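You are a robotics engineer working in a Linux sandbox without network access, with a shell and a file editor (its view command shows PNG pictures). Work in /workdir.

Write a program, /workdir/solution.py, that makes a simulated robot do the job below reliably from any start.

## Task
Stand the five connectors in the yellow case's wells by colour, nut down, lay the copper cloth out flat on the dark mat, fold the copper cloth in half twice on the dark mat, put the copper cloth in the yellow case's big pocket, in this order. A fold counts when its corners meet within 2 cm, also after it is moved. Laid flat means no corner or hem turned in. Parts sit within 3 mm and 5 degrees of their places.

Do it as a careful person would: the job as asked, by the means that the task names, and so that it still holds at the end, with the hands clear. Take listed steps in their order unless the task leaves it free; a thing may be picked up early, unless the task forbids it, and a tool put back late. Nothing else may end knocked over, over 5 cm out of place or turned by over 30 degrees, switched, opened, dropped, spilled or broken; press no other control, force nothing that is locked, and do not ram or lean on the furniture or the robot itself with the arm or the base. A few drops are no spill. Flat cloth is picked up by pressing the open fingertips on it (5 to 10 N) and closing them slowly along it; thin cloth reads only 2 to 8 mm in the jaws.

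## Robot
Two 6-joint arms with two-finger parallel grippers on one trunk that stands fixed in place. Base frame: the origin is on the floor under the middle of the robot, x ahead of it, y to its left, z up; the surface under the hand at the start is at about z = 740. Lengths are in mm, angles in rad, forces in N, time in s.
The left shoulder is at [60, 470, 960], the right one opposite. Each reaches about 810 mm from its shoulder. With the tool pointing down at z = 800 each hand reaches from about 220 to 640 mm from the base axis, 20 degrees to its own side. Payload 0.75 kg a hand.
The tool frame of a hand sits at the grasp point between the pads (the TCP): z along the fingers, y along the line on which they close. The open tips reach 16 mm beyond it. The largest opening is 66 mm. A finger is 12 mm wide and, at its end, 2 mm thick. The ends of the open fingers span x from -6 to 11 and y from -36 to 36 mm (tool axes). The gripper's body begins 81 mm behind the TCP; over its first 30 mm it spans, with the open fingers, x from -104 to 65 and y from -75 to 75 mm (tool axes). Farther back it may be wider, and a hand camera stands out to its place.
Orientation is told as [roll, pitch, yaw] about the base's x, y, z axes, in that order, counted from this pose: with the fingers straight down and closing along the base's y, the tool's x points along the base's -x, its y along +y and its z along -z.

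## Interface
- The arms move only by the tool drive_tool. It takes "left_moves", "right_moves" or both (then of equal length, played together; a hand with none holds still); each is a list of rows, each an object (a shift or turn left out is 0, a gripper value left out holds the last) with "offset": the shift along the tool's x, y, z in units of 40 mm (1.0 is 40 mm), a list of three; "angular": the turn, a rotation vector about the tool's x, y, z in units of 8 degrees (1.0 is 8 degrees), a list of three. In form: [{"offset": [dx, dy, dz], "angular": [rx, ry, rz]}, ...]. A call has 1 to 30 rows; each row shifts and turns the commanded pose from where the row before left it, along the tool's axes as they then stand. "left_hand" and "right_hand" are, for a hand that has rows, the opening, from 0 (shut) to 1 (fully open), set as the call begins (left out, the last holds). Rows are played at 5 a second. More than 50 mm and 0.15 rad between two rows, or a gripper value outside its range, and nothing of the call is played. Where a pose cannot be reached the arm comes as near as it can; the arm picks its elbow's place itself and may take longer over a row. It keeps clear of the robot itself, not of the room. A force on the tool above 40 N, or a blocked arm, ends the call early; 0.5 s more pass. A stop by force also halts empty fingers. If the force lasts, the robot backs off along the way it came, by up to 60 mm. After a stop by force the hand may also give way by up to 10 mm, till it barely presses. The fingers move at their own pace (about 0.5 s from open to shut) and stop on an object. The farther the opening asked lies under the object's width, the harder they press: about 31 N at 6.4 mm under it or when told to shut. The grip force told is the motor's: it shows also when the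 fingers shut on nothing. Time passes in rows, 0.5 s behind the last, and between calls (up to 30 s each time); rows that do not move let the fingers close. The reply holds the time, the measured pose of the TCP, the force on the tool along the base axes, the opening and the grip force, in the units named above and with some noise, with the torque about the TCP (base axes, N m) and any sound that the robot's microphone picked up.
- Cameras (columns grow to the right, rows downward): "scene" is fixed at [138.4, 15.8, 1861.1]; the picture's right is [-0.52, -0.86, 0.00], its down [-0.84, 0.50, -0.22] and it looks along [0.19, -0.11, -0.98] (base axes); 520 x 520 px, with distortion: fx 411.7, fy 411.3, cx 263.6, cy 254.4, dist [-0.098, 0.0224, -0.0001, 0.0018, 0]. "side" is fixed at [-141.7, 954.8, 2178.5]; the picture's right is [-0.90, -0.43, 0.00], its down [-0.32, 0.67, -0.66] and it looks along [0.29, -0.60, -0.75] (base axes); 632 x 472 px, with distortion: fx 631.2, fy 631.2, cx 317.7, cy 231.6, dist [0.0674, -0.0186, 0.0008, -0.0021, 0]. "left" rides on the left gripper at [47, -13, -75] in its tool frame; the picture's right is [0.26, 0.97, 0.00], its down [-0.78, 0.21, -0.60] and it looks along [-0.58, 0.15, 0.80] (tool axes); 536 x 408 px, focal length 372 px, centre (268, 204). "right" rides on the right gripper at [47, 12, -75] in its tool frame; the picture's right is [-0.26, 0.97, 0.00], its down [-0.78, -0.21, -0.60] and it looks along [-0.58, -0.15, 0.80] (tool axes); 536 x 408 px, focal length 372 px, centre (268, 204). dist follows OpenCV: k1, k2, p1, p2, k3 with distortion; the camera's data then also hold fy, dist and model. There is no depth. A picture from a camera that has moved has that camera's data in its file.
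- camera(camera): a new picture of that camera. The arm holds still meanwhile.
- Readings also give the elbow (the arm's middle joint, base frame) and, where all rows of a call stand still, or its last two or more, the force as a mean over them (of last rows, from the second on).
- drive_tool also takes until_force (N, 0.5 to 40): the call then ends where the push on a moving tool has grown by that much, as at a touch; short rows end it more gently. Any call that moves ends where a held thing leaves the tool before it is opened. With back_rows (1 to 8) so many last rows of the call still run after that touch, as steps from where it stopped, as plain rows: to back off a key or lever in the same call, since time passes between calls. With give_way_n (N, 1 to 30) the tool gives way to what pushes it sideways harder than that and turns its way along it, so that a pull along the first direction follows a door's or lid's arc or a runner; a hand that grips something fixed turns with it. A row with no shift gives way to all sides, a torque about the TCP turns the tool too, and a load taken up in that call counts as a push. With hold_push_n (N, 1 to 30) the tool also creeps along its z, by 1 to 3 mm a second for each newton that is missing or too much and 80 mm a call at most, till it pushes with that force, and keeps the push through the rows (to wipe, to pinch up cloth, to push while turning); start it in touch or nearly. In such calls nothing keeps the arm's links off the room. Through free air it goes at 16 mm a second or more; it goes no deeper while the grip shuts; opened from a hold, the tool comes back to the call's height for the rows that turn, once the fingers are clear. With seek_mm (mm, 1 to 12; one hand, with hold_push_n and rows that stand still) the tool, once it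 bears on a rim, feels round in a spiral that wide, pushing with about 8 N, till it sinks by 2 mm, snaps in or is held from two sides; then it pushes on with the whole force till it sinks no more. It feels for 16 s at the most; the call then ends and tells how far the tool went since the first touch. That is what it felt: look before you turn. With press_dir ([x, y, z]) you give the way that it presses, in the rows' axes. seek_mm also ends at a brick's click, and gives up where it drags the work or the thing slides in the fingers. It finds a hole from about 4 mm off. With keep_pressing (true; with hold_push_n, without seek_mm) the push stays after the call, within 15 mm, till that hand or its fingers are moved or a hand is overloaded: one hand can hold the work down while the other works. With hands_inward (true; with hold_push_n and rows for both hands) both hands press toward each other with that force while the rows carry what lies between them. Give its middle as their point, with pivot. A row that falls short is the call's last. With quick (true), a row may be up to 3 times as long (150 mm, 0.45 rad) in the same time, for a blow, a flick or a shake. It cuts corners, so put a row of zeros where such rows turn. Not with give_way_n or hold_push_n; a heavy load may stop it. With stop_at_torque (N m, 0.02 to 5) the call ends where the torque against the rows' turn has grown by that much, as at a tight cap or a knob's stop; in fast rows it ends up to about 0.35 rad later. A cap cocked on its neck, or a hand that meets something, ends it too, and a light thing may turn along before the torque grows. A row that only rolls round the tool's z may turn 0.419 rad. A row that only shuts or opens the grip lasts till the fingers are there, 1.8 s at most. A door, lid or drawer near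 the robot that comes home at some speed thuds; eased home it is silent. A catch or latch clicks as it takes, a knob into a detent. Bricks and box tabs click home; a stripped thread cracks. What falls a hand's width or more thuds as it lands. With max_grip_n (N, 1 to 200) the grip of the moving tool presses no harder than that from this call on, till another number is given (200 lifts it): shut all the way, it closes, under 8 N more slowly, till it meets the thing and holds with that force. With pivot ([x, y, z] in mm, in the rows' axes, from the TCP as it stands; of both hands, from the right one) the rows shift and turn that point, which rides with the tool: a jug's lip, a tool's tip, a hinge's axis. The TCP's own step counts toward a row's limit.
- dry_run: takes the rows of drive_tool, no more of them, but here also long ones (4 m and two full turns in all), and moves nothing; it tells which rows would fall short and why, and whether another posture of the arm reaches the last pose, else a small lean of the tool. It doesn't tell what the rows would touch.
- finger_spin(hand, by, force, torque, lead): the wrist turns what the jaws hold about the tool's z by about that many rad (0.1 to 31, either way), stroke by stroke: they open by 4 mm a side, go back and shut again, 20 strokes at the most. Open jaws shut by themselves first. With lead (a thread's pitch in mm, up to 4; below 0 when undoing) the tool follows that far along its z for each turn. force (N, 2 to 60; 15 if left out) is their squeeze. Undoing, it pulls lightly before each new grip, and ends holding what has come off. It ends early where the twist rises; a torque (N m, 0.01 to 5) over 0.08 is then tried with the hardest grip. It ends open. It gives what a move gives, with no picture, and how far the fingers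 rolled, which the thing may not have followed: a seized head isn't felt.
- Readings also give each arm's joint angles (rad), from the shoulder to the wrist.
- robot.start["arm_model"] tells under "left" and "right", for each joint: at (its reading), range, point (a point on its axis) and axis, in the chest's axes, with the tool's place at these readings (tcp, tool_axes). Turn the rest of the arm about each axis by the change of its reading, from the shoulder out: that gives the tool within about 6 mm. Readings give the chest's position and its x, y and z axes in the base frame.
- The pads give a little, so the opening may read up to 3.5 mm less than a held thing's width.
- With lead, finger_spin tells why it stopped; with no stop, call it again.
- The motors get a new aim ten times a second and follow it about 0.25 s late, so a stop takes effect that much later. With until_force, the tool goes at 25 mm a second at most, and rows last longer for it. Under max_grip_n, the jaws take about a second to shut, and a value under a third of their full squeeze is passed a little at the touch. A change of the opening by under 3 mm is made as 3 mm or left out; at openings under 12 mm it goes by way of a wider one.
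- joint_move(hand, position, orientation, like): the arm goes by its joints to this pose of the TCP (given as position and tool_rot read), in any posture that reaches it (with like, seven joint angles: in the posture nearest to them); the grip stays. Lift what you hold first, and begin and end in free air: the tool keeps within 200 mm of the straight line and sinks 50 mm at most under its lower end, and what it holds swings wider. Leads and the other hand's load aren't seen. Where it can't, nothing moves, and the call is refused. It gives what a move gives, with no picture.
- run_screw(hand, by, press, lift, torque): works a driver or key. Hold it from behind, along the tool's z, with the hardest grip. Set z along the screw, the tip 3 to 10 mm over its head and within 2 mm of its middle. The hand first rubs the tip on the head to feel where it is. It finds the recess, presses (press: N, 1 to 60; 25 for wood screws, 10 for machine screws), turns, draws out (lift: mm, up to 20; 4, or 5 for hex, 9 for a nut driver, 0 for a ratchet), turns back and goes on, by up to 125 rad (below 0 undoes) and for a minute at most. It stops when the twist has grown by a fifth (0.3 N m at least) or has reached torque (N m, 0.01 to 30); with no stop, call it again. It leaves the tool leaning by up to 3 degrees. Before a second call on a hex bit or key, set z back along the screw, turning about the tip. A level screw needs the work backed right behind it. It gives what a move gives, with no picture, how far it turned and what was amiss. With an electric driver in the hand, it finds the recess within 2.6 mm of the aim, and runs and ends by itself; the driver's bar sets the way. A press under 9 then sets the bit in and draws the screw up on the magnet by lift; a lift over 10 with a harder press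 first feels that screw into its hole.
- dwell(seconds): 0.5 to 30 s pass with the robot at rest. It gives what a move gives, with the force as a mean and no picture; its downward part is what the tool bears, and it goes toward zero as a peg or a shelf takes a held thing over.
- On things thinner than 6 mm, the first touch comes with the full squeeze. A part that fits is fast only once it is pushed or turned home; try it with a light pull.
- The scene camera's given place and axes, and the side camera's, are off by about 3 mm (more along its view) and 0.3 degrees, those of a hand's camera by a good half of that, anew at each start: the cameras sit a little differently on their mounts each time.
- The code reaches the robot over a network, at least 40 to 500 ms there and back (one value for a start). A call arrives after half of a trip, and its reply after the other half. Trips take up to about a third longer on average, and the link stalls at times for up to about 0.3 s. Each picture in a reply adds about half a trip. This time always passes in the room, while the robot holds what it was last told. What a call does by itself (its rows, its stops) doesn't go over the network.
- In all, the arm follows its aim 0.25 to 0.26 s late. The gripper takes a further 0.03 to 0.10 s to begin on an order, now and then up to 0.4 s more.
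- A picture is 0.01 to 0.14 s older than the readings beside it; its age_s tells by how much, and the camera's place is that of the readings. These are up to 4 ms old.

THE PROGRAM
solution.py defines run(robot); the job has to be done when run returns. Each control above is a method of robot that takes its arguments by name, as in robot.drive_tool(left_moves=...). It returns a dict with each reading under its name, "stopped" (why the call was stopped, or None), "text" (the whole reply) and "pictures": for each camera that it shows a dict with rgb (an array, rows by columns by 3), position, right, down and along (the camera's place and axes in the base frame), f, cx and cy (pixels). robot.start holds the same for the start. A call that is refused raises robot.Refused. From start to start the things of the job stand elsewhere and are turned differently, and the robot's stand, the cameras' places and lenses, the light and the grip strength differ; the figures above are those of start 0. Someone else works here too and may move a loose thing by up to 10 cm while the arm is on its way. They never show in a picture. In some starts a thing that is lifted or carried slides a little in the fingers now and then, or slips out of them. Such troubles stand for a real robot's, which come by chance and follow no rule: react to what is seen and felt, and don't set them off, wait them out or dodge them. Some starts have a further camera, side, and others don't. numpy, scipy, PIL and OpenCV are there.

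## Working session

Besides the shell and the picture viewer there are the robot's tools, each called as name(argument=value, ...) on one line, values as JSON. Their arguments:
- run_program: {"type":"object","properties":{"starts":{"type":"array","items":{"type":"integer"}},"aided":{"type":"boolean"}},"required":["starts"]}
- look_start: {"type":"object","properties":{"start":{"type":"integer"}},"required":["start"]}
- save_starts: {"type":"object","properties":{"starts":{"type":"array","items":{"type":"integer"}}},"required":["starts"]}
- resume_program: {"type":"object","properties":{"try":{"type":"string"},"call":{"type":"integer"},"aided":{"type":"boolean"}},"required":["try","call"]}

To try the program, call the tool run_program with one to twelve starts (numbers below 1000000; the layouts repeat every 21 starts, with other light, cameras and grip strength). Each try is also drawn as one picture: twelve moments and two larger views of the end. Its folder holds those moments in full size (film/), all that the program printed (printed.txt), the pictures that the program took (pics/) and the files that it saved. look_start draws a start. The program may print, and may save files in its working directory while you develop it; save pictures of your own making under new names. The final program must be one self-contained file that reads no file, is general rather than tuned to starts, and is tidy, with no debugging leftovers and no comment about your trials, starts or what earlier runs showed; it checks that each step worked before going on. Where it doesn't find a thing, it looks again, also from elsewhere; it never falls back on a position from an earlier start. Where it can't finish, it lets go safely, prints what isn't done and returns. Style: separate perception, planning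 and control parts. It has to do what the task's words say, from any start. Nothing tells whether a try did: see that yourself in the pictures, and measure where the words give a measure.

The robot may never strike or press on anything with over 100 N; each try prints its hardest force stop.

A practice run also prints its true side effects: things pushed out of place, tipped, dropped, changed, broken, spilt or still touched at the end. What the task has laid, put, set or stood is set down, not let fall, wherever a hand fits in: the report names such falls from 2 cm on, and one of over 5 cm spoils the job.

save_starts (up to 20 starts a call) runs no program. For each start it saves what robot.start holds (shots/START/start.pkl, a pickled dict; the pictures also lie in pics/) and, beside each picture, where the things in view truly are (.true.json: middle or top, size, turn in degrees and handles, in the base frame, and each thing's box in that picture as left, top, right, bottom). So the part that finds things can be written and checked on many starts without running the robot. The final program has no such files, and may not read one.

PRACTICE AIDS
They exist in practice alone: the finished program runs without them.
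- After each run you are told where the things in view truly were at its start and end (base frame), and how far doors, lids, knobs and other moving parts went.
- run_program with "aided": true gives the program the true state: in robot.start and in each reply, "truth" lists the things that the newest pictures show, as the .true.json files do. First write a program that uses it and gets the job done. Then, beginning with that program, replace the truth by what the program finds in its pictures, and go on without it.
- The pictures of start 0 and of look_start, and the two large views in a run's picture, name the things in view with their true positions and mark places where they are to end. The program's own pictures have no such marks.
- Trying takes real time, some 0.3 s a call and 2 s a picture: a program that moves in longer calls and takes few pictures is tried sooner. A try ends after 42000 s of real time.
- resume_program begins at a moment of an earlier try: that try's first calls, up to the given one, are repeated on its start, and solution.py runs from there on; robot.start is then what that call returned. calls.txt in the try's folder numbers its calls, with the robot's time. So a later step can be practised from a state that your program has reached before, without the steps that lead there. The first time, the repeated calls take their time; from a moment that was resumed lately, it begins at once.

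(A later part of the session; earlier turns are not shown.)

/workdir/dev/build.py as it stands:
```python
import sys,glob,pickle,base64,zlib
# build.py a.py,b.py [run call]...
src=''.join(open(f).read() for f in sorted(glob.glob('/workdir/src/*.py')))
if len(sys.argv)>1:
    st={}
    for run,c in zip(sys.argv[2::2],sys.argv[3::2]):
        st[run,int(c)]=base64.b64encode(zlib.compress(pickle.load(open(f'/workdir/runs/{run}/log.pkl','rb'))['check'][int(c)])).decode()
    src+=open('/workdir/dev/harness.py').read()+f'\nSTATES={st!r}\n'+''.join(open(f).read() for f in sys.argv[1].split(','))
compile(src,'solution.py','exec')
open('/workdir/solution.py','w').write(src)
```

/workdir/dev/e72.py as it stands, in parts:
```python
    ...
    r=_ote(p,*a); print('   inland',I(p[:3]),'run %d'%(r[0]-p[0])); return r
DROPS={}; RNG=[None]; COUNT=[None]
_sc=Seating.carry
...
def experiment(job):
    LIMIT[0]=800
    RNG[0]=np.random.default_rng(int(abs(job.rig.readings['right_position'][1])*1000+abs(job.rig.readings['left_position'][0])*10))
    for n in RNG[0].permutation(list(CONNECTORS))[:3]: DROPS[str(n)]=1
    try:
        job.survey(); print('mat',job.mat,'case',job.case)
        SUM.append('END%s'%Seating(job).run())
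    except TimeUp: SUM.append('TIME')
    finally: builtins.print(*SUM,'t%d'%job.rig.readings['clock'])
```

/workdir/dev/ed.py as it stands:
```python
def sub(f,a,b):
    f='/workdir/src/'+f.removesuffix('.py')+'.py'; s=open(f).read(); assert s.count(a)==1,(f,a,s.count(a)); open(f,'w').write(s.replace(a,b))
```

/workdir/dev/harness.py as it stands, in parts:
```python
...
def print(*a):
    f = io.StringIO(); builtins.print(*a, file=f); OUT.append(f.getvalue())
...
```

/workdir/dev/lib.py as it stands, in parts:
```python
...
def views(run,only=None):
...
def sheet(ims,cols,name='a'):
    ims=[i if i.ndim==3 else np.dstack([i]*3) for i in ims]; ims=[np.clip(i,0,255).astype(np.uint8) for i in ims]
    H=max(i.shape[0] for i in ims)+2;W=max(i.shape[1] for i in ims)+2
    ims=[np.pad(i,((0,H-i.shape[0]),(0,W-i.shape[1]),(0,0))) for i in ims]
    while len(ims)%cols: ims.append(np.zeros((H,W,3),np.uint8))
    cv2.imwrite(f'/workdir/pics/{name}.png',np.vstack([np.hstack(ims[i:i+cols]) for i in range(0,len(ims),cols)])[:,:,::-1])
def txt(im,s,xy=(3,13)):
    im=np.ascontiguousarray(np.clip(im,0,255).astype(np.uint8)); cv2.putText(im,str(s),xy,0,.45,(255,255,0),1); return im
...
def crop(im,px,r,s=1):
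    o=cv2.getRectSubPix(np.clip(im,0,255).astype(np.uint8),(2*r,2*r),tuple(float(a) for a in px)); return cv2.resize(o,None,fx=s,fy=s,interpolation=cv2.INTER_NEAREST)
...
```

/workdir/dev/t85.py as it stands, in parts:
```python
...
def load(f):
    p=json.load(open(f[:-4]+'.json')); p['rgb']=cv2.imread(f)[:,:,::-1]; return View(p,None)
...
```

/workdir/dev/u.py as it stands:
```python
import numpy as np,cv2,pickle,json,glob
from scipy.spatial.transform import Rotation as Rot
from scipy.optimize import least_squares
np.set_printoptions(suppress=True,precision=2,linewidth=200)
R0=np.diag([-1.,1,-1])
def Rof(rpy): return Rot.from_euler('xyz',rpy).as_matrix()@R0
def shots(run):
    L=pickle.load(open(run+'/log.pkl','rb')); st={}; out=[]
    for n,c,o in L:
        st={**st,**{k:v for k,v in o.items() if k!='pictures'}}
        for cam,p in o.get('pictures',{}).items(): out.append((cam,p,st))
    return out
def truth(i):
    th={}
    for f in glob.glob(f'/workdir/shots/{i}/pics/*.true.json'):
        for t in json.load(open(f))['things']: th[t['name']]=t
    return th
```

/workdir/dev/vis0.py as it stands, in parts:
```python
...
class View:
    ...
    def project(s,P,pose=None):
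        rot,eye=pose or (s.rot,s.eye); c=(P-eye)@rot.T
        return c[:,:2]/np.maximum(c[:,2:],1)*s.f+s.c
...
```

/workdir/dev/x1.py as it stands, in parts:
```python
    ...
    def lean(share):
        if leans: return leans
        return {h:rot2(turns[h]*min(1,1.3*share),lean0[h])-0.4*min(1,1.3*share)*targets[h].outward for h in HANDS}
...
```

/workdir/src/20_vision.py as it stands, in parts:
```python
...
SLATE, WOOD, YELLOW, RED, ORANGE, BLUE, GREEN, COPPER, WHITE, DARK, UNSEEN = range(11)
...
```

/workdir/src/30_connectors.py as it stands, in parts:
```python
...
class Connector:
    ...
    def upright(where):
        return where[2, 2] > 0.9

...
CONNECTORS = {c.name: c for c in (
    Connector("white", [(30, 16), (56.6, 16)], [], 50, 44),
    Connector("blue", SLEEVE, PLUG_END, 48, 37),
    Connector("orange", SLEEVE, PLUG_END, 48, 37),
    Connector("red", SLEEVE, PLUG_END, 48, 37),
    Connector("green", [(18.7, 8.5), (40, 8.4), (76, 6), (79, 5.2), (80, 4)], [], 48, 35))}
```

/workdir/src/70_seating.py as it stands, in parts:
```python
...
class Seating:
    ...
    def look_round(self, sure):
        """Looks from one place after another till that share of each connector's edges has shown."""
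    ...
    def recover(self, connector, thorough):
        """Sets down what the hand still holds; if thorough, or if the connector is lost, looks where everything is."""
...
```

View /workdir/pics/a.png

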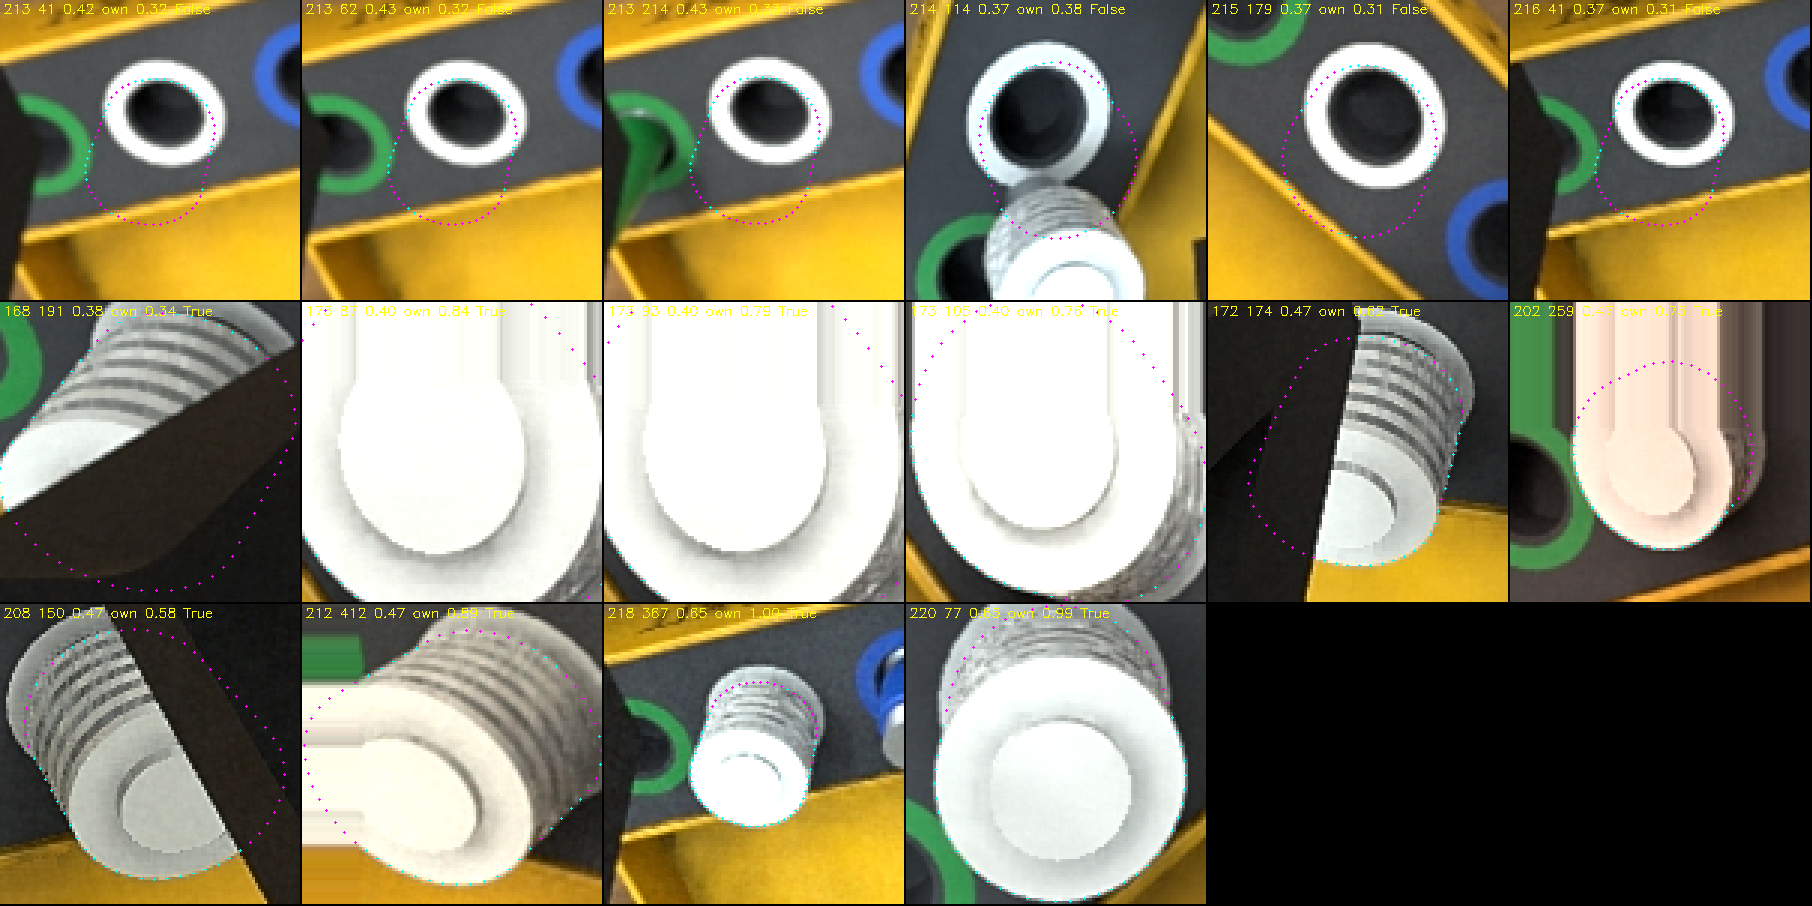

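```bash
cd /workdir/dev; cat > p79.py <<'EOF'
from ed import sub
sub('30_connectors','''        return own > (0.02 if self.cap else 0.3) and fitting > 0.7
''','''        least = 0.02 if self.cap else 0.5 if self.label == WHITE and self.upright(where) else 0.3
        return own > least and fitting > 0.7
''')
sub('70_seating','''    def run(self):
        """Gives the names of the connectors that could not be seated."""
        failures, searches = dict.fromkeys(CONNECTORS, 0), 0
''','''    def seat_all(self):
        failures, searches = dict.fromkeys(CONNECTORS, 0), 0
''')
sub('70_seating','''                self.recover(connector, failures[connector.name] % 2 == 0)
        return sorted(set(CONNECTORS) - self.seated)
''','''                self.recover(connector, failures[connector.name] % 2 == 0)

    def run(self):
        """Gives the names of the connectors that a last look does not show in their wells."""
        for _ in range(2):
            self.seat_all()
            self.seated.clear()
            self.look_round(0.65)
            if not self.loose:
                break
        return sorted(set(CONNECTORS) - self.seated)
''')
EOF
PYTHONPATH=. python3 p79.py; python3 lint.py | grep -v 'unused local'; sed -i 's/    for n in RNG\[0\].permutation(list(CONNECTORS))\[:3\]/    for n in RNG[0].permutation(list(CONNECTORS))[:NDROP]/; s/^DROPS={}; /NDROP=0; DROPS={}; /; s/LIMIT\[0\]=800/LIMIT[0]=560/' e72.py;  python3 build.py c7.py,c8.py,e72.py
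```

```text
attrs? set()
long lines 0 of 2726
```

run_program(starts=[222,223,224,225,226,227,228,229,230,231,232,233], aided=true)

```text
start 222: the program ran to its end; ended at 303 s after 215 calls; force stops 0; side effects: none; picture: runs/079_start222/film.png
truly, at the start (base frame, mm): red attenuator middle [469.0, -588.0, 768.0], turned -82.0 degrees; orange attenuator middle [304.0, -462.0, 768.0], turned -126.0 degrees; blue attenuator middle [280.0, -304.0, 768.0], turned -98.0 degrees; white finned load middle [301.0, -533.0, 769.0], turned 56.0 degrees; green stub aerial middle [291.0, -406.0, 780.0], turned -31.0 degrees; copper cloth middle [393.0, 267.0, 758.0], its own corners [[489.0, 307.0, 744.0], [394.0, 281.0, 741.0], [291.0, 200.0, 741.0], [454.0, 246.0, 741.0]], 21% lying open; dark mat top [480.0, -30.0, 742.0], turned -90.0 degrees; yellow case's big pocket top [515.0, -375.0, 744.0], turned -90.0 degrees; yellow case middle [485.0, -375.0, 757.0], turned -90.0 degrees
truly, at the end (base frame, mm): red attenuator middle [373.0, -290.0, 778.0], turned 24.0 degrees; orange attenuator middle [373.0, -332.0, 778.0], turned -129.0 degrees; blue attenuator middle [373.0, -373.0, 778.0], turned -15.0 degrees; white finned load middle [374.0, -420.0, 779.0], turned 56.0 degrees; green stub aerial middle [373.0, -463.0, 790.0], turned -135.0 degrees; copper cloth middle [393.0, 267.0, 758.0], its own corners [[489.0, 307.0, 744.0], [394.0, 281.0, 741.0], [291.0, 200.0, 741.0], [454.0, 246.0, 741.0]], 21% lying open; dark mat top [480.0, -30.0, 742.0], turned -90.0 degrees; yellow case's big pocket top [517.0, -375.0, 744.0], turned -90.0 degrees; yellow case middle [486.0, -375.0, 757.0], turned -90.0 degrees
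sw sb ! so sr sg sb END[] t303

start 223: the program ran to its end; ended at 318 s after 187 calls; force stops 0; side effects: none; picture: runs/079_start223/film.png
truly, at the start (base frame, mm): red attenuator middle [382.0, -639.0, 768.0], turned 45.0 degrees; orange attenuator middle [238.0, -474.0, 768.0], turned -115.0 degrees; blue attenuator middle [255.0, -267.0, 768.0], turned -92.0 degrees; white finned load middle [406.0, -537.0, 769.0], turned 21.0 degrees; green stub aerial middle [242.0, -375.0, 780.0], turned -101.0 degrees; copper cloth middle [429.0, 324.0, 758.0], its own corners [[467.0, 413.0, 741.0], [422.0, 338.0, 741.0], [369.0, 225.0, 741.0], [512.0, 362.0, 742.0]], 22% lying open; dark mat top [430.0, -30.0, 742.0], turned -90.0 degrees; yellow case's big pocket top [465.0, -375.0, 744.0], turned -90.0 degrees; yellow case middle [435.0, -375.0, 757.0], turned -90.0 degrees
truly, at the end (base frame, mm): red attenuator middle [322.0, -291.0, 778.0], turned 159.0 degrees; orange attenuator middle [322.0, -332.0, 778.0], turned -34.0 degrees; blue attenuator middle [322.0, -373.0, 778.0], turned -25.0 degrees; white finned load middle [323.0, -420.0, 779.0], turned 23.0 degrees; green stub aerial middle [322.0, -463.0, 790.0], turned -15.0 degrees; copper cloth middle [429.0, 324.0, 758.0], its own corners [[467.0, 413.0, 741.0], [422.0, 338.0, 741.0], [369.0, 225.0, 741.0], [512.0, 362.0, 742.0]], 22% lying open; dark mat top [430.0, -30.0, 742.0], turned -90.0 degrees; yellow case's big pocket top [465.0, -375.0, 744.0], turned -90.0 degrees; yellow case middle [435.0, -375.0, 757.0], turned -90.0 degrees
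sw sb so sr sg END[] t317

start 224: the program ran to its end; ended at 547 s after 322 calls; force stops 0; side effects: none; picture: runs/079_start224/film.png
truly, at the start (base frame, mm): red attenuator middle [244.0, -377.0, 768.0], turned -74.0 degrees; orange attenuator middle [248.0, -592.0, 768.0], turned -97.0 degrees; blue attenuator middle [243.0, -326.0, 768.0], turned -105.0 degrees; white finned load middle [352.0, -581.0, 769.0], turned -120.0 degrees; green stub aerial middle [245.0, -510.0, 780.0], turned 135.0 degrees; copper cloth middle [427.0, 292.0, 763.0], its own corners [[503.0, 345.0, 752.0], [426.0, 291.0, 741.0], [346.0, 194.0, 741.0], [490.0, 332.0, 756.0]], 19% lying open; dark mat top [430.0, -80.0, 742.0], turned -90.0 degrees; yellow case's big pocket top [465.0, -425.0, 744.0], turned -90.0 degrees; yellow case middle [435.0, -425.0, 757.0], turned -90.0 degrees
truly, at the end (base frame, mm): red attenuator middle [322.0, -339.0, 778.0], turned 143.0 degrees; orange attenuator middle [321.0, -380.0, 778.0], turned -60.0 degrees; blue attenuator middle [321.0, -421.0, 778.0], turned -66.0 degrees; white finned load middle [322.0, -468.0, 779.0], turned -120.0 degrees; green stub aerial middle [322.0, -511.0, 790.0], turned 57.0 degrees; copper cloth middle [427.0, 292.0, 763.0], its own corners [[503.0, 345.0, 752.0], [426.0, 291.0, 741.0], [346.0, 194.0, 741.0], [490.0, 332.0, 756.0]], 19% lying open; dark mat top [430.0, -80.0, 742.0], turned -90.0 degrees; yellow case's big pocket top [466.0, -424.0, 744.0], turned -90.0 degrees; yellow case middle [435.0, -424.0, 757.0], turned -90.0 degrees
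sw sb so ! sr ! sg uo ! ur dr dr sr uo do do so END[] t546

start 225: the program ran to its end; ended at 295 s after 186 calls; force stops 0; side effects: none; picture: runs/079_start225/film.png
truly, at the start (base frame, mm): red attenuator middle [328.0, -551.0, 768.0], turned 80.0 degrees; orange attenuator middle [241.0, -596.0, 768.0], turned 32.0 degrees; blue attenuator middle [259.0, -270.0, 768.0], turned 103.0 degrees; white finned load middle [235.0, -507.0, 769.0], turned -177.0 degrees; green stub aerial middle [228.0, -436.0, 780.0], turned -93.0 degrees; copper cloth middle [465.0, 301.0, 760.0], its own corners [[540.0, 359.0, 752.0], [464.0, 313.0, 741.0], [378.0, 220.0, 741.0], [533.0, 325.0, 741.0]], 19% lying open; dark mat top [430.0, -30.0, 742.0], turned -90.0 degrees; yellow case's big pocket top [465.0, -375.0, 744.0], turned -90.0 degrees; yellow case middle [435.0, -375.0, 757.0], turned -90.0 degrees
truly, at the end (base frame, mm): red attenuator middle [321.0, -289.0, 778.0], turned -177.0 degrees; orange attenuator middle [322.0, -330.0, 778.0], turned 117.0 degrees; blue attenuator middle [321.0, -371.0, 778.0], turned -176.0 degrees; white finned load middle [321.0, -418.0, 779.0], turned -174.0 degrees; green stub aerial middle [322.0, -461.0, 790.0], turned 175.0 degrees; copper cloth middle [465.0, 301.0, 760.0], its own corners [[540.0, 359.0, 752.0], [464.0, 313.0, 741.0], [378.0, 220.0, 741.0], [533.0, 325.0, 741.0]], 19% lying open; dark mat top [430.0, -30.0, 742.0], turned -90.0 degrees; yellow case's big pocket top [465.0, -374.0, 744.0], turned -90.0 degrees; yellow case middle [435.0, -374.0, 757.0], turned -90.0 degrees
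sw sb so sr sg END[] t294

start 226: the program ran to its end; ended at 306 s after 194 calls; force stops 0; side effects: none; picture: runs/079_start226/film.png
truly, at the start (base frame, mm): red attenuator middle [294.0, -475.0, 768.0], turned -116.0 degrees; orange attenuator middle [305.0, -538.0, 768.0], turned 105.0 degrees; blue attenuator middle [309.0, -394.0, 768.0], turned 92.0 degrees; white finned load middle [421.0, -603.0, 769.0], turned -90.0 degrees; green stub aerial middle [362.0, -641.0, 780.0], turned 141.0 degrees; copper cloth middle [434.0, 265.0, 760.0], its own corners [[520.0, 312.0, 750.0], [436.0, 271.0, 741.0], [339.0, 178.0, 741.0], [493.0, 280.0, 748.0]], 19% lying open; dark mat top [480.0, -80.0, 742.0], turned -90.0 degrees; yellow case's big pocket top [515.0, -425.0, 744.0], turned -90.0 degrees; yellow case middle [485.0, -425.0, 757.0], turned -90.0 degrees
truly, at the end (base frame, mm): red attenuator middle [372.0, -338.0, 778.0], turned -34.0 degrees; orange attenuator middle [373.0, -379.0, 778.0], turned 37.0 degrees; blue attenuator middle [373.0, -420.0, 778.0], turned 175.0 degrees; white finned load middle [372.0, -467.0, 779.0], turned -90.0 degrees; green stub aerial middle [372.0, -510.0, 790.0], turned -103.0 degrees; copper cloth middle [434.0, 265.0, 760.0], its own corners [[520.0, 312.0, 750.0], [436.0, 271.0, 741.0], [339.0, 178.0, 741.0], [493.0, 280.0, 748.0]], 19% lying open; dark mat top [480.0, -80.0, 742.0], turned -90.0 degrees; yellow case's big pocket top [516.0, -424.0, 744.0], turned -90.0 degrees; yellow case middle [485.0, -424.0, 757.0], turned -90.0 degrees
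sw sb so sr sg END[] t305

start 227: the program ran to its end; ended at 312 s after 203 calls; force stops 0; side effects: none; picture: runs/079_start227/film.png
truly, at the start (base frame, mm): red attenuator middle [238.0, -486.0, 768.0], turned 147.0 degrees; orange attenuator middle [244.0, -547.0, 768.0], turned 110.0 degrees; blue attenuator middle [258.0, -327.0, 768.0], turned -118.0 degrees; white finned load middle [318.0, -577.0, 769.0], turned -95.0 degrees; green stub aerial middle [233.0, -383.0, 780.0], turned -77.0 degrees; copper cloth middle [446.0, 258.0, 759.0], its own corners [[481.0, 358.0, 755.0], [448.0, 267.0, 741.0], [406.0, 142.0, 741.0], [494.0, 312.0, 741.0]], 19% lying open; dark mat top [430.0, -80.0, 742.0], turned -90.0 degrees; yellow case's big pocket top [465.0, -425.0, 744.0], turned -90.0 degrees; yellow case middle [435.0, -425.0, 757.0], turned -90.0 degrees
truly, at the end (base frame, mm): red attenuator middle [313.0, -345.0, 778.0], turned -132.0 degrees; orange attenuator middle [314.0, -385.0, 778.0], turned -170.0 degrees; blue attenuator middle [315.0, -427.0, 778.0], turned 162.0 degrees; white finned load middle [317.0, -474.0, 779.0], turned -95.0 degrees; green stub aerial middle [318.0, -516.0, 790.0], turned -166.0 degrees; copper cloth middle [446.0, 258.0, 759.0], its own corners [[481.0, 358.0, 755.0], [448.0, 267.0, 741.0], [406.0, 142.0, 741.0], [494.0, 312.0, 741.0]], 19% lying open; dark mat top [430.0, -80.0, 742.0], turned -90.0 degrees; yellow case's big pocket top [459.0, -426.0, 744.0], turned -89.0 degrees; yellow case middle [429.0, -427.0, 757.0], turned -89.0 degrees
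sw sb so p sr sg END[] t311

start 228: the program ran to its end; ended at 286 s after 187 calls; force stops 0; side effects: none; picture: runs/079_start228/film.png
truly, at the start (base frame, mm): red attenuator middle [328.0, -505.0, 768.0], turned 9.0 degrees; orange attenuator middle [275.0, -492.0, 768.0], turned 2.0 degrees; blue attenuator middle [241.0, -216.0, 768.0], turned -95.0 degrees; white finned load middle [422.0, -517.0, 769.0], turned 180.0 degrees; green stub aerial middle [250.0, -301.0, 780.0], turned 69.0 degrees; copper cloth middle [376.0, 340.0, 760.0], its own corners [[441.0, 421.0, 741.0], [361.0, 351.0, 741.0], [284.0, 285.0, 741.0], [455.0, 352.0, 741.0]], 21% lying open; dark mat top [430.0, 20.0, 742.0], turned -90.0 degrees; yellow case's big pocket top [465.0, -325.0, 744.0], turned -90.0 degrees; yellow case middle [435.0, -325.0, 757.0], turned -90.0 degrees
truly, at the end (base frame, mm): red attenuator middle [322.0, -241.0, 778.0], turned 102.0 degrees; orange attenuator middle [322.0, -283.0, 778.0], turned 95.0 degrees; blue attenuator middle [322.0, -324.0, 778.0], turned -14.0 degrees; white finned load middle [322.0, -371.0, 779.0], turned 179.0 degrees; green stub aerial middle [323.0, -414.0, 790.0], turned 119.0 degrees; copper cloth middle [376.0, 340.0, 760.0], its own corners [[441.0, 421.0, 741.0], [361.0, 351.0, 741.0], [284.0, 285.0, 741.0], [455.0, 352.0, 741.0]], 21% lying open; dark mat top [430.0, 20.0, 742.0], turned -90.0 degrees; yellow case's big pocket top [466.0, -326.0, 744.0], turned -90.0 degrees; yellow case middle [435.0, -326.0, 757.0], turned -90.0 degrees
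sw sb so sr sg END[] t285

start 229: the program ran to its end; ended at 302 s after 205 calls; force stops 0; side effects: none; picture: runs/079_start229/film.png
truly, at the start (base frame, mm): red attenuator middle [233.0, -478.0, 768.0], turned 39.0 degrees; orange attenuator middle [247.0, -398.0, 768.0], turned -79.0 degrees; blue attenuator middle [223.0, -313.0, 768.0], turned -94.0 degrees; white finned load middle [383.0, -555.0, 769.0], turned 66.0 degrees; green stub aerial middle [242.0, -560.0, 780.0], turned 35.0 degrees; copper cloth middle [353.0, 261.0, 761.0], its own corners [[437.0, 315.0, 753.0], [353.0, 275.0, 741.0], [264.0, 173.0, 743.0], [426.0, 274.0, 741.0]], 18% lying open; dark mat top [430.0, -30.0, 742.0], turned -90.0 degrees; yellow case's big pocket top [465.0, -375.0, 744.0], turned -90.0 degrees; yellow case middle [435.0, -375.0, 757.0], turned -90.0 degrees
truly, at the end (base frame, mm): red attenuator middle [321.0, -291.0, 778.0], turned 122.0 degrees; orange attenuator middle [321.0, -331.0, 778.0], turned -15.0 degrees; blue attenuator middle [321.0, -373.0, 778.0], turned -16.0 degrees; white finned load middle [322.0, -419.0, 779.0], turned 64.0 degrees; green stub aerial middle [323.0, -463.0, 790.0], turned -45.0 degrees; copper cloth middle [353.0, 261.0, 761.0], its own corners [[437.0, 315.0, 753.0], [353.0, 275.0, 741.0], [264.0, 173.0, 743.0], [426.0, 274.0, 741.0]], 18% lying open; dark mat top [430.0, -30.0, 742.0], turned -90.0 degrees; yellow case's big pocket top [465.0, -374.0, 744.0], turned -90.0 degrees; yellow case middle [435.0, -375.0, 757.0], turned -90.0 degrees
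sw sb so sr sg END[] t301

start 230: the program ran to its end; ended at 294 s after 207 calls; force stops 0; side effects: none; picture: runs/079_start230/film.png
truly, at the start (base frame, mm): red attenuator middle [308.0, -556.0, 768.0], turned 43.0 degrees; orange attenuator middle [226.0, -360.0, 768.0], turned -122.0 degrees; blue attenuator middle [222.0, -280.0, 768.0], turned -91.0 degrees; white finned load middle [253.0, -453.0, 769.0], turned -92.0 degrees; green stub aerial middle [261.0, -313.0, 780.0], turned 127.0 degrees; copper cloth middle [410.0, 294.0, 760.0], its own corners [[469.0, 370.0, 744.0], [405.0, 307.0, 741.0], [325.0, 206.0, 741.0], [484.0, 346.0, 741.0]], 21% lying open; dark mat top [430.0, -30.0, 742.0], turned -90.0 degrees; yellow case's big pocket top [465.0, -375.0, 744.0], turned -90.0 degrees; yellow case middle [435.0, -375.0, 757.0], turned -90.0 degrees
truly, at the end (base frame, mm): red attenuator middle [317.0, -293.0, 778.0], turned 148.0 degrees; orange attenuator middle [317.0, -335.0, 778.0], turned -24.0 degrees; blue attenuator middle [318.0, -376.0, 778.0], turned -72.0 degrees; white finned load middle [318.0, -423.0, 779.0], turned -92.0 degrees; green stub aerial middle [319.0, -465.0, 790.0], turned 41.0 degrees; copper cloth middle [410.0, 294.0, 760.0], its own corners [[469.0, 370.0, 744.0], [405.0, 307.0, 741.0], [325.0, 206.0, 741.0], [484.0, 346.0, 741.0]], 21% lying open; dark mat top [430.0, -30.0, 742.0], turned -90.0 degrees; yellow case's big pocket top [462.0, -377.0, 744.0], turned -89.0 degrees; yellow case middle [431.0, -377.0, 757.0], turned -89.0 degrees
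sw sb so sr sg END[] t294

start 231: the program ran to its end; ended at 283 s after 203 calls; force stops 0; side effects: none; picture: runs/079_start231/film.png
truly, at the start (base frame, mm): red attenuator middle [313.0, -580.0, 768.0], turned -94.0 degrees; orange attenuator middle [222.0, -409.0, 768.0], turned -172.0 degrees; blue attenuator middle [226.0, -301.0, 768.0], turned -99.0 degrees; white finned load middle [253.0, -523.0, 769.0], turned -159.0 degrees; green stub aerial middle [259.0, -344.0, 780.0], turned -52.0 degrees; copper cloth middle [429.0, 304.0, 762.0], its own corners [[524.0, 330.0, 741.0], [429.0, 302.0, 741.0], [327.0, 242.0, 741.0], [506.0, 333.0, 760.0]], 19% lying open; dark mat top [430.0, -30.0, 742.0], turned -90.0 degrees; yellow case's big pocket top [465.0, -375.0, 744.0], turned -90.0 degrees; yellow case middle [435.0, -375.0, 757.0], turned -90.0 degrees
truly, at the end (base frame, mm): red attenuator middle [317.0, -295.0, 778.0], turned 14.0 degrees; orange attenuator middle [317.0, -337.0, 778.0], turned -97.0 degrees; blue attenuator middle [317.0, -377.0, 778.0], turned -65.0 degrees; white finned load middle [318.0, -424.0, 779.0], turned -158.0 degrees; green stub aerial middle [318.0, -467.0, 790.0], turned 36.0 degrees; copper cloth middle [429.0, 304.0, 762.0], its own corners [[524.0, 330.0, 741.0], [429.0, 302.0, 741.0], [327.0, 242.0, 741.0], [506.0, 333.0, 760.0]], 19% lying open; dark mat top [430.0, -30.0, 742.0], turned -90.0 degrees; yellow case's big pocket top [461.0, -378.0, 744.0], turned -89.0 degrees; yellow case middle [431.0, -379.0, 757.0], turned -89.0 degrees
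sw sb p so sr sg END[] t283

start 232: the program ran to its end; ended at 330 s after 210 calls; force stops 0; side effects: none; picture: runs/079_start232/film.png
truly, at the start (base frame, mm): red attenuator middle [255.0, -479.0, 768.0], turned -88.0 degrees; orange attenuator middle [253.0, -360.0, 768.0], turned -36.0 degrees; blue attenuator middle [227.0, -282.0, 768.0], turned -95.0 degrees; white finned load middle [350.0, -569.0, 769.0], turned 108.0 degrees; green stub aerial middle [292.0, -560.0, 780.0], turned -145.0 degrees; copper cloth middle [443.0, 336.0, 757.0], its own corners [[533.0, 379.0, 741.0], [437.0, 352.0, 741.0], [334.0, 273.0, 741.0], [510.0, 322.0, 741.0]], 21% lying open; dark mat top [430.0, -30.0, 742.0], turned -90.0 degrees; yellow case's big pocket top [465.0, -375.0, 744.0], turned -90.0 degrees; yellow case middle [435.0, -375.0, 757.0], turned -90.0 degrees
truly, at the end (base frame, mm): red attenuator middle [320.0, -296.0, 778.0], turned -1.0 degrees; orange attenuator middle [321.0, -337.0, 778.0], turned 25.0 degrees; blue attenuator middle [321.0, -378.0, 778.0], turned -17.0 degrees; white finned load middle [322.0, -425.0, 779.0], turned 107.0 degrees; green stub aerial middle [323.0, -468.0, 790.0], turned 144.0 degrees; copper cloth middle [443.0, 336.0, 757.0], its own corners [[533.0, 379.0, 741.0], [437.0, 352.0, 741.0], [334.0, 273.0, 741.0], [510.0, 322.0, 741.0]], 21% lying open; dark mat top [430.0, -30.0, 742.0], turned -90.0 degrees; yellow case's big pocket top [465.0, -378.0, 744.0], turned -89.0 degrees; yellow case middle [434.0, -379.0, 757.0], turned -89.0 degrees
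sw sb so sr sg END[] t329

start 233: the program ran to its end; ended at 259 s after 190 calls; force stops 0; side effects: none; picture: runs/079_start233/film.png
truly, at the start (base frame, mm): red attenuator middle [251.0, -373.0, 768.0], turned -73.0 degrees; orange attenuator middle [253.0, -451.0, 768.0], turned -97.0 degrees; blue attenuator middle [244.0, -270.0, 768.0], turned -95.0 degrees; white finned load middle [333.0, -562.0, 769.0], turned 32.0 degrees; green stub aerial middle [237.0, -318.0, 780.0], turned 74.0 degrees; copper cloth middle [402.0, 297.0, 759.0], its own corners [[458.0, 384.0, 741.0], [398.0, 311.0, 741.0], [334.0, 197.0, 741.0], [466.0, 361.0, 741.0]], 23% lying open; dark mat top [430.0, -30.0, 742.0], turned -90.0 degrees; yellow case's big pocket top [465.0, -375.0, 744.0], turned -90.0 degrees; yellow case middle [435.0, -375.0, 757.0], turned -90.0 degrees; leaflet middle [789.0, 22.0, 873.0], turned -94.0 degrees
truly, at the end (base frame, mm): red attenuator middle [322.0, -292.0, 778.0], turned -6.0 degrees; orange attenuator middle [322.0, -333.0, 778.0], turned -18.0 degrees; blue attenuator middle [322.0, -375.0, 778.0], turned -73.0 degrees; white finned load middle [321.0, -422.0, 779.0], turned 31.0 degrees; green stub aerial middle [322.0, -465.0, 790.0], turned -17.0 degrees; copper cloth middle [402.0, 297.0, 759.0], its own corners [[458.0, 384.0, 741.0], [398.0, 311.0, 741.0], [334.0, 197.0, 741.0], [466.0, 361.0, 741.0]], 23% lying open; dark mat top [430.0, -30.0, 742.0], turned -90.0 degrees; yellow case's big pocket top [465.0, -377.0, 744.0], turned -90.0 degrees; yellow case middle [435.0, -377.0, 757.0], turned -90.0 degrees
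sw sb so sr sg END[] t259
```

```bash
cd /workdir/runs; for s in 222 224; do echo == $s; grep -v 'text:' 079_start$s/log.txt | grep -B4 -A4 'SETBACK' | cut -c1-240; done; for s in 227 231; do echo == $s; grep -v 'text:' 079_start$s/log.txt | grep -B7 -A4 -E 'pressed depth (-|[0-9]\.|1[0-7])' | cut -c1-200; done
```

```text
== 222
   [80] spot [281,-305,768] up 0.96 ([280.0, -304.0, 768.0], 0)
   [85] picked [282,-305,787] [37,0,0] gap 18.9 held [0.2,0.1,47.3]
   inland [282,-305,805] run 36
  [86] stopped: stopped in row 9 (right hand): the held thing left the tool; the commanded pose is now the measured one
   [86] SETBACK the hand was stopped on its way
  131 s: the hand was stopped on its way
   [86] recover held True gap 0.0 at [311,-310,836]
   [94] loose {'blue': ('[312,-310,740]', 'up', 0.97), 'green': ('[293,-406,740]', 'up', 1.0), 'orange': ('[305,-462,740]', 'up', 0.88), 'red': ('[471,-589,740]', 'up', 0.93)} seated ['white']
      true r[469,-588,768]/0 o[304,-462,768]/0 b[310,-310,768]/0 w[373,-419,779]/0 g[291,-406,780]/0
== 224
   [100] spot [250,-592,768] up 0.98 ([248.0, -592.0, 768.0], 0)
   [105] picked [250,-592,788] [-33,0,0] gap 18.6 held [-0.0,0.0,48.0]
   inland [250,-592,806] run 53
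  [106] stopped: stopped in row 13 (right hand): the held thing left the tool; the commanded pose is now the measured one
   [106] SETBACK the hand was stopped on its way
  187 s: the hand was stopped on its way
   [106] recover held True gap 0.0 at [298,-589,870]
   [112] loose {'green': ('[248,-511,740]', 'up', 1.0), 'orange': ('[282,-585,748]', -25, 0.91), 'red': ('[246,-378,740]', 'up', 0.9)} seated ['blue', 'white']
      true r[244,-377,768]/0 o[254,-572,750]/90 b[321,-422,778]/0 w[322,-468,779]/0 g[245,-510,780]/0
--
   [117] spot [247,-377,768] up 0.96 ([244.0, -377.0, 768.0], 0)
   [122] picked [246,-378,787] [21,0,0] gap 18.6 held [-0.8,-0.0,47.4]
   inland [246,-378,805] run 20
  [123] stopped: stopped in row 8 (right hand): the held thing left the tool; the commanded pose is now the measured one
   [123] SETBACK the hand was stopped on its way
  218 s: the hand was stopped on its way
   [123] recover held True gap 0.0 at [259,-379,839]
   [129] loose {'green': ('[248,-511,740]', 'up', 1.0), 'orange': ('[282,-585,748]', -25, 0.94), 'red': ('[263,-392,744]', 95, 0.81)} seated ['blue', 'white']
      true r[263,-419,750]/90 o[254,-572,750]/90 b[321,-422,778]/0 w[322,-468,779]/0 g[245,-510,780]/0
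--
   truth ([322.0, -511.0, 790.0], [750.0, 830.0]) well [325,-511]
  273 s: stand_up orange
[155] STAND_UP t=273 orange
   [157] spot [257,-572,750] -24 0.88 ([254.0, -572.0, 750.0], 90)
   [167] SETBACK the orange connector is not in the fingers
  291 s: the orange connector is not in the fingers
   [167] recover held False gap 0.0 at [250,-568,759]
   [173] loose {'orange': ('[313,-659,749]', -44, 0.89), 'red': ('[263,-393,744]', 95, 0.77)} seated ['blue', 'green', 'white']
      true r[263,-419,750]/90 o[291,-638,750]/90 b[322,-421,778]/0 w[322,-468,779]/0 g[322,-511,790]/0
== 227
   [104] spot [241,-551,768] up 0.91 ([244.0, -547.0, 768.0], 0)
   [107] spot [241,-552,768] up 0.95 ([244.0, -547.0, 768.0], 0)
   [112] picked [241,-551,788] [0,0,0] gap 19.0 held [-0.4,-0.0,47.8]
   inland [241,-551,806] run 30
   [114] carried, low 811
   [118] aim held [-0.4,-0.0,47.8] [0,0] case [432.5,-429.6] depth -19
   [121] mouth [0.4,0.2,3.2] yaw 84
   [124] pressed depth 9.5
   [129] aim held [0.8,0.2,61.8] [0,0] case [426.0,-430.8] depth -6
   [132] mouth [1.1,0.3,5.6] yaw 84
   [137] pressed depth 23.6
   truth ([315.0, -385.0, 778.0], [750.0, 806.0]) well [312,-390]
== 231
   [76] spot [227,-301,768] up 0.94 ([226.0, -301.0, 768.0], 0)
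   [79] spot [227,-301,768] up 0.80 ([226.0, -301.0, 768.0], 0)
   [84] picked [228,-301,788] [35,-15,-10] gap 18.5 held [-14.4,0.0,46.0]
   inland [228,-301,806] run 39
   [86] carried, low 788
   [88] aim held [-15.2,0.7,46.3] [17,0] case [436.1,-375.0] depth -16
   [91] mouth [0.8,-0.3,4.6] yaw 70
   [95] pressed depth 15.3
   [99] aim held [-18.8,0.7,45.8] [22,0] case [431.6,-376.9] depth -21
   [102] mouth [-0.3,-0.5,3.7] yaw 70
   [108] pressed depth 24.1
   truth ([318.0, -375.0, 778.0], [750.0, 806.0]) well [319,-375]
```

```bash
cd /workdir/dev; cat > t124.py <<'EOF'
from lib import *
cases={}
for r in sorted(glob.glob('/workdir/runs/07[23789]_*')):
    r=os.path.basename(r)
    if not os.path.exists('/workdir/runs/'+r+'/pics'): continue
    for d in pickle.load(open('/workdir/runs/'+r+'/log.pkl','rb'))['views']:
        if d['camera']!='right' or d['gaps']['right']<45: continue
        for t in d['truth'] or []:
            n=t['name'].split()[0]
            if n in CONNECTORS and t['centre'][2]>700 and (4<t.get('tilt',0)<84 or t.get('tilt',0)>96):
                key=(r,n,tuple((np.array(t['centre'])/8).round().astype(int)))
                cases.setdefault(key,[]).append((d['call'],t))
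pickle.dump(cases,open('/tmp/lean.pkl','wb'))
ims=[]
for (r,n,_),L in cases.items():
    t=L[0][1]; print(r,n,t['centre'],t['tilt'],t.get('foot_top_z'),len(L),[c for c,_ in L][:6])
    if len(L)<2: continue
    calls=[c for c,_ in L]
    best=None
    for v in views(r,lambda d:d['call'] in calls[:12]):
        p=v.project(np.array(t['centre'])); m=min(p[0],536-p[0],p[1],408-p[1],60)-abs(p[0]-268)*.15
        if best is None or m>best[0]: best=(m,v,p)
    ims.append(txt(crop(best[1].rgb*1.3,best[2],70,2),'%s %s %d z%d'%(r[-3:],n,t['tilt'],t['centre'][2])))
print(t)
sheet(ims,6)
EOF
python3 t124.py
```

```text
073_start177 white [327.0, -370.0, 786.0] 81 [760.0, 813.0] 51 [283, 285, 287, 289, 291, 293]
073_start179 blue [321.0, -385.0, 792.0] 36 [761.0, 823.0] 88 [96, 98, 100, 102, 104, 106]
073_start183 white [316.0, -456.0, 785.0] 83 [760.0, 811.0] 71 [64, 66, 68, 70, 72, 74]
073_start184 white [372.0, -438.0, 789.0] 100 [762.0, 815.0] 42 [64, 66, 68, 87, 89, 91]
077_start202 green [203.0, -386.0, 776.0] 40 [737.0, 816.0] 12 [177, 179, 181, 183, 185, 187]
077_start202 green [204.0, -386.0, 776.0] 41 [737.0, 815.0] 36 [201, 203, 205, 208, 210, 212]
078_start210 green [374.0, -467.0, 771.0] 123 [738.0, 803.0] 67 [198, 200, 202, 204, 206, 208]
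078_start221 white [479.0, -202.0, 771.0] 180 [742.0, 800.0] 71 [176, 178, 180, 182, 184, 186]
078_start221 orange [351.0, -322.0, 783.0] 83 [769.0, 798.0] 63 [200, 202, 204, 206, 208, 210]
078_start221 red [326.0, -502.0, 766.0] 48 [737.0, 795.0] 51 [241, 243, 245, 247, 249, 251]
{'name': 'red attenuator', 'centre': [326.0, -502.0, 766.0], 'size': [20.0, 20.0, 56.0], 'yaw': -30.0, 'tilt': 48, 'foot_top_z': [737.0, 795.0]}
```

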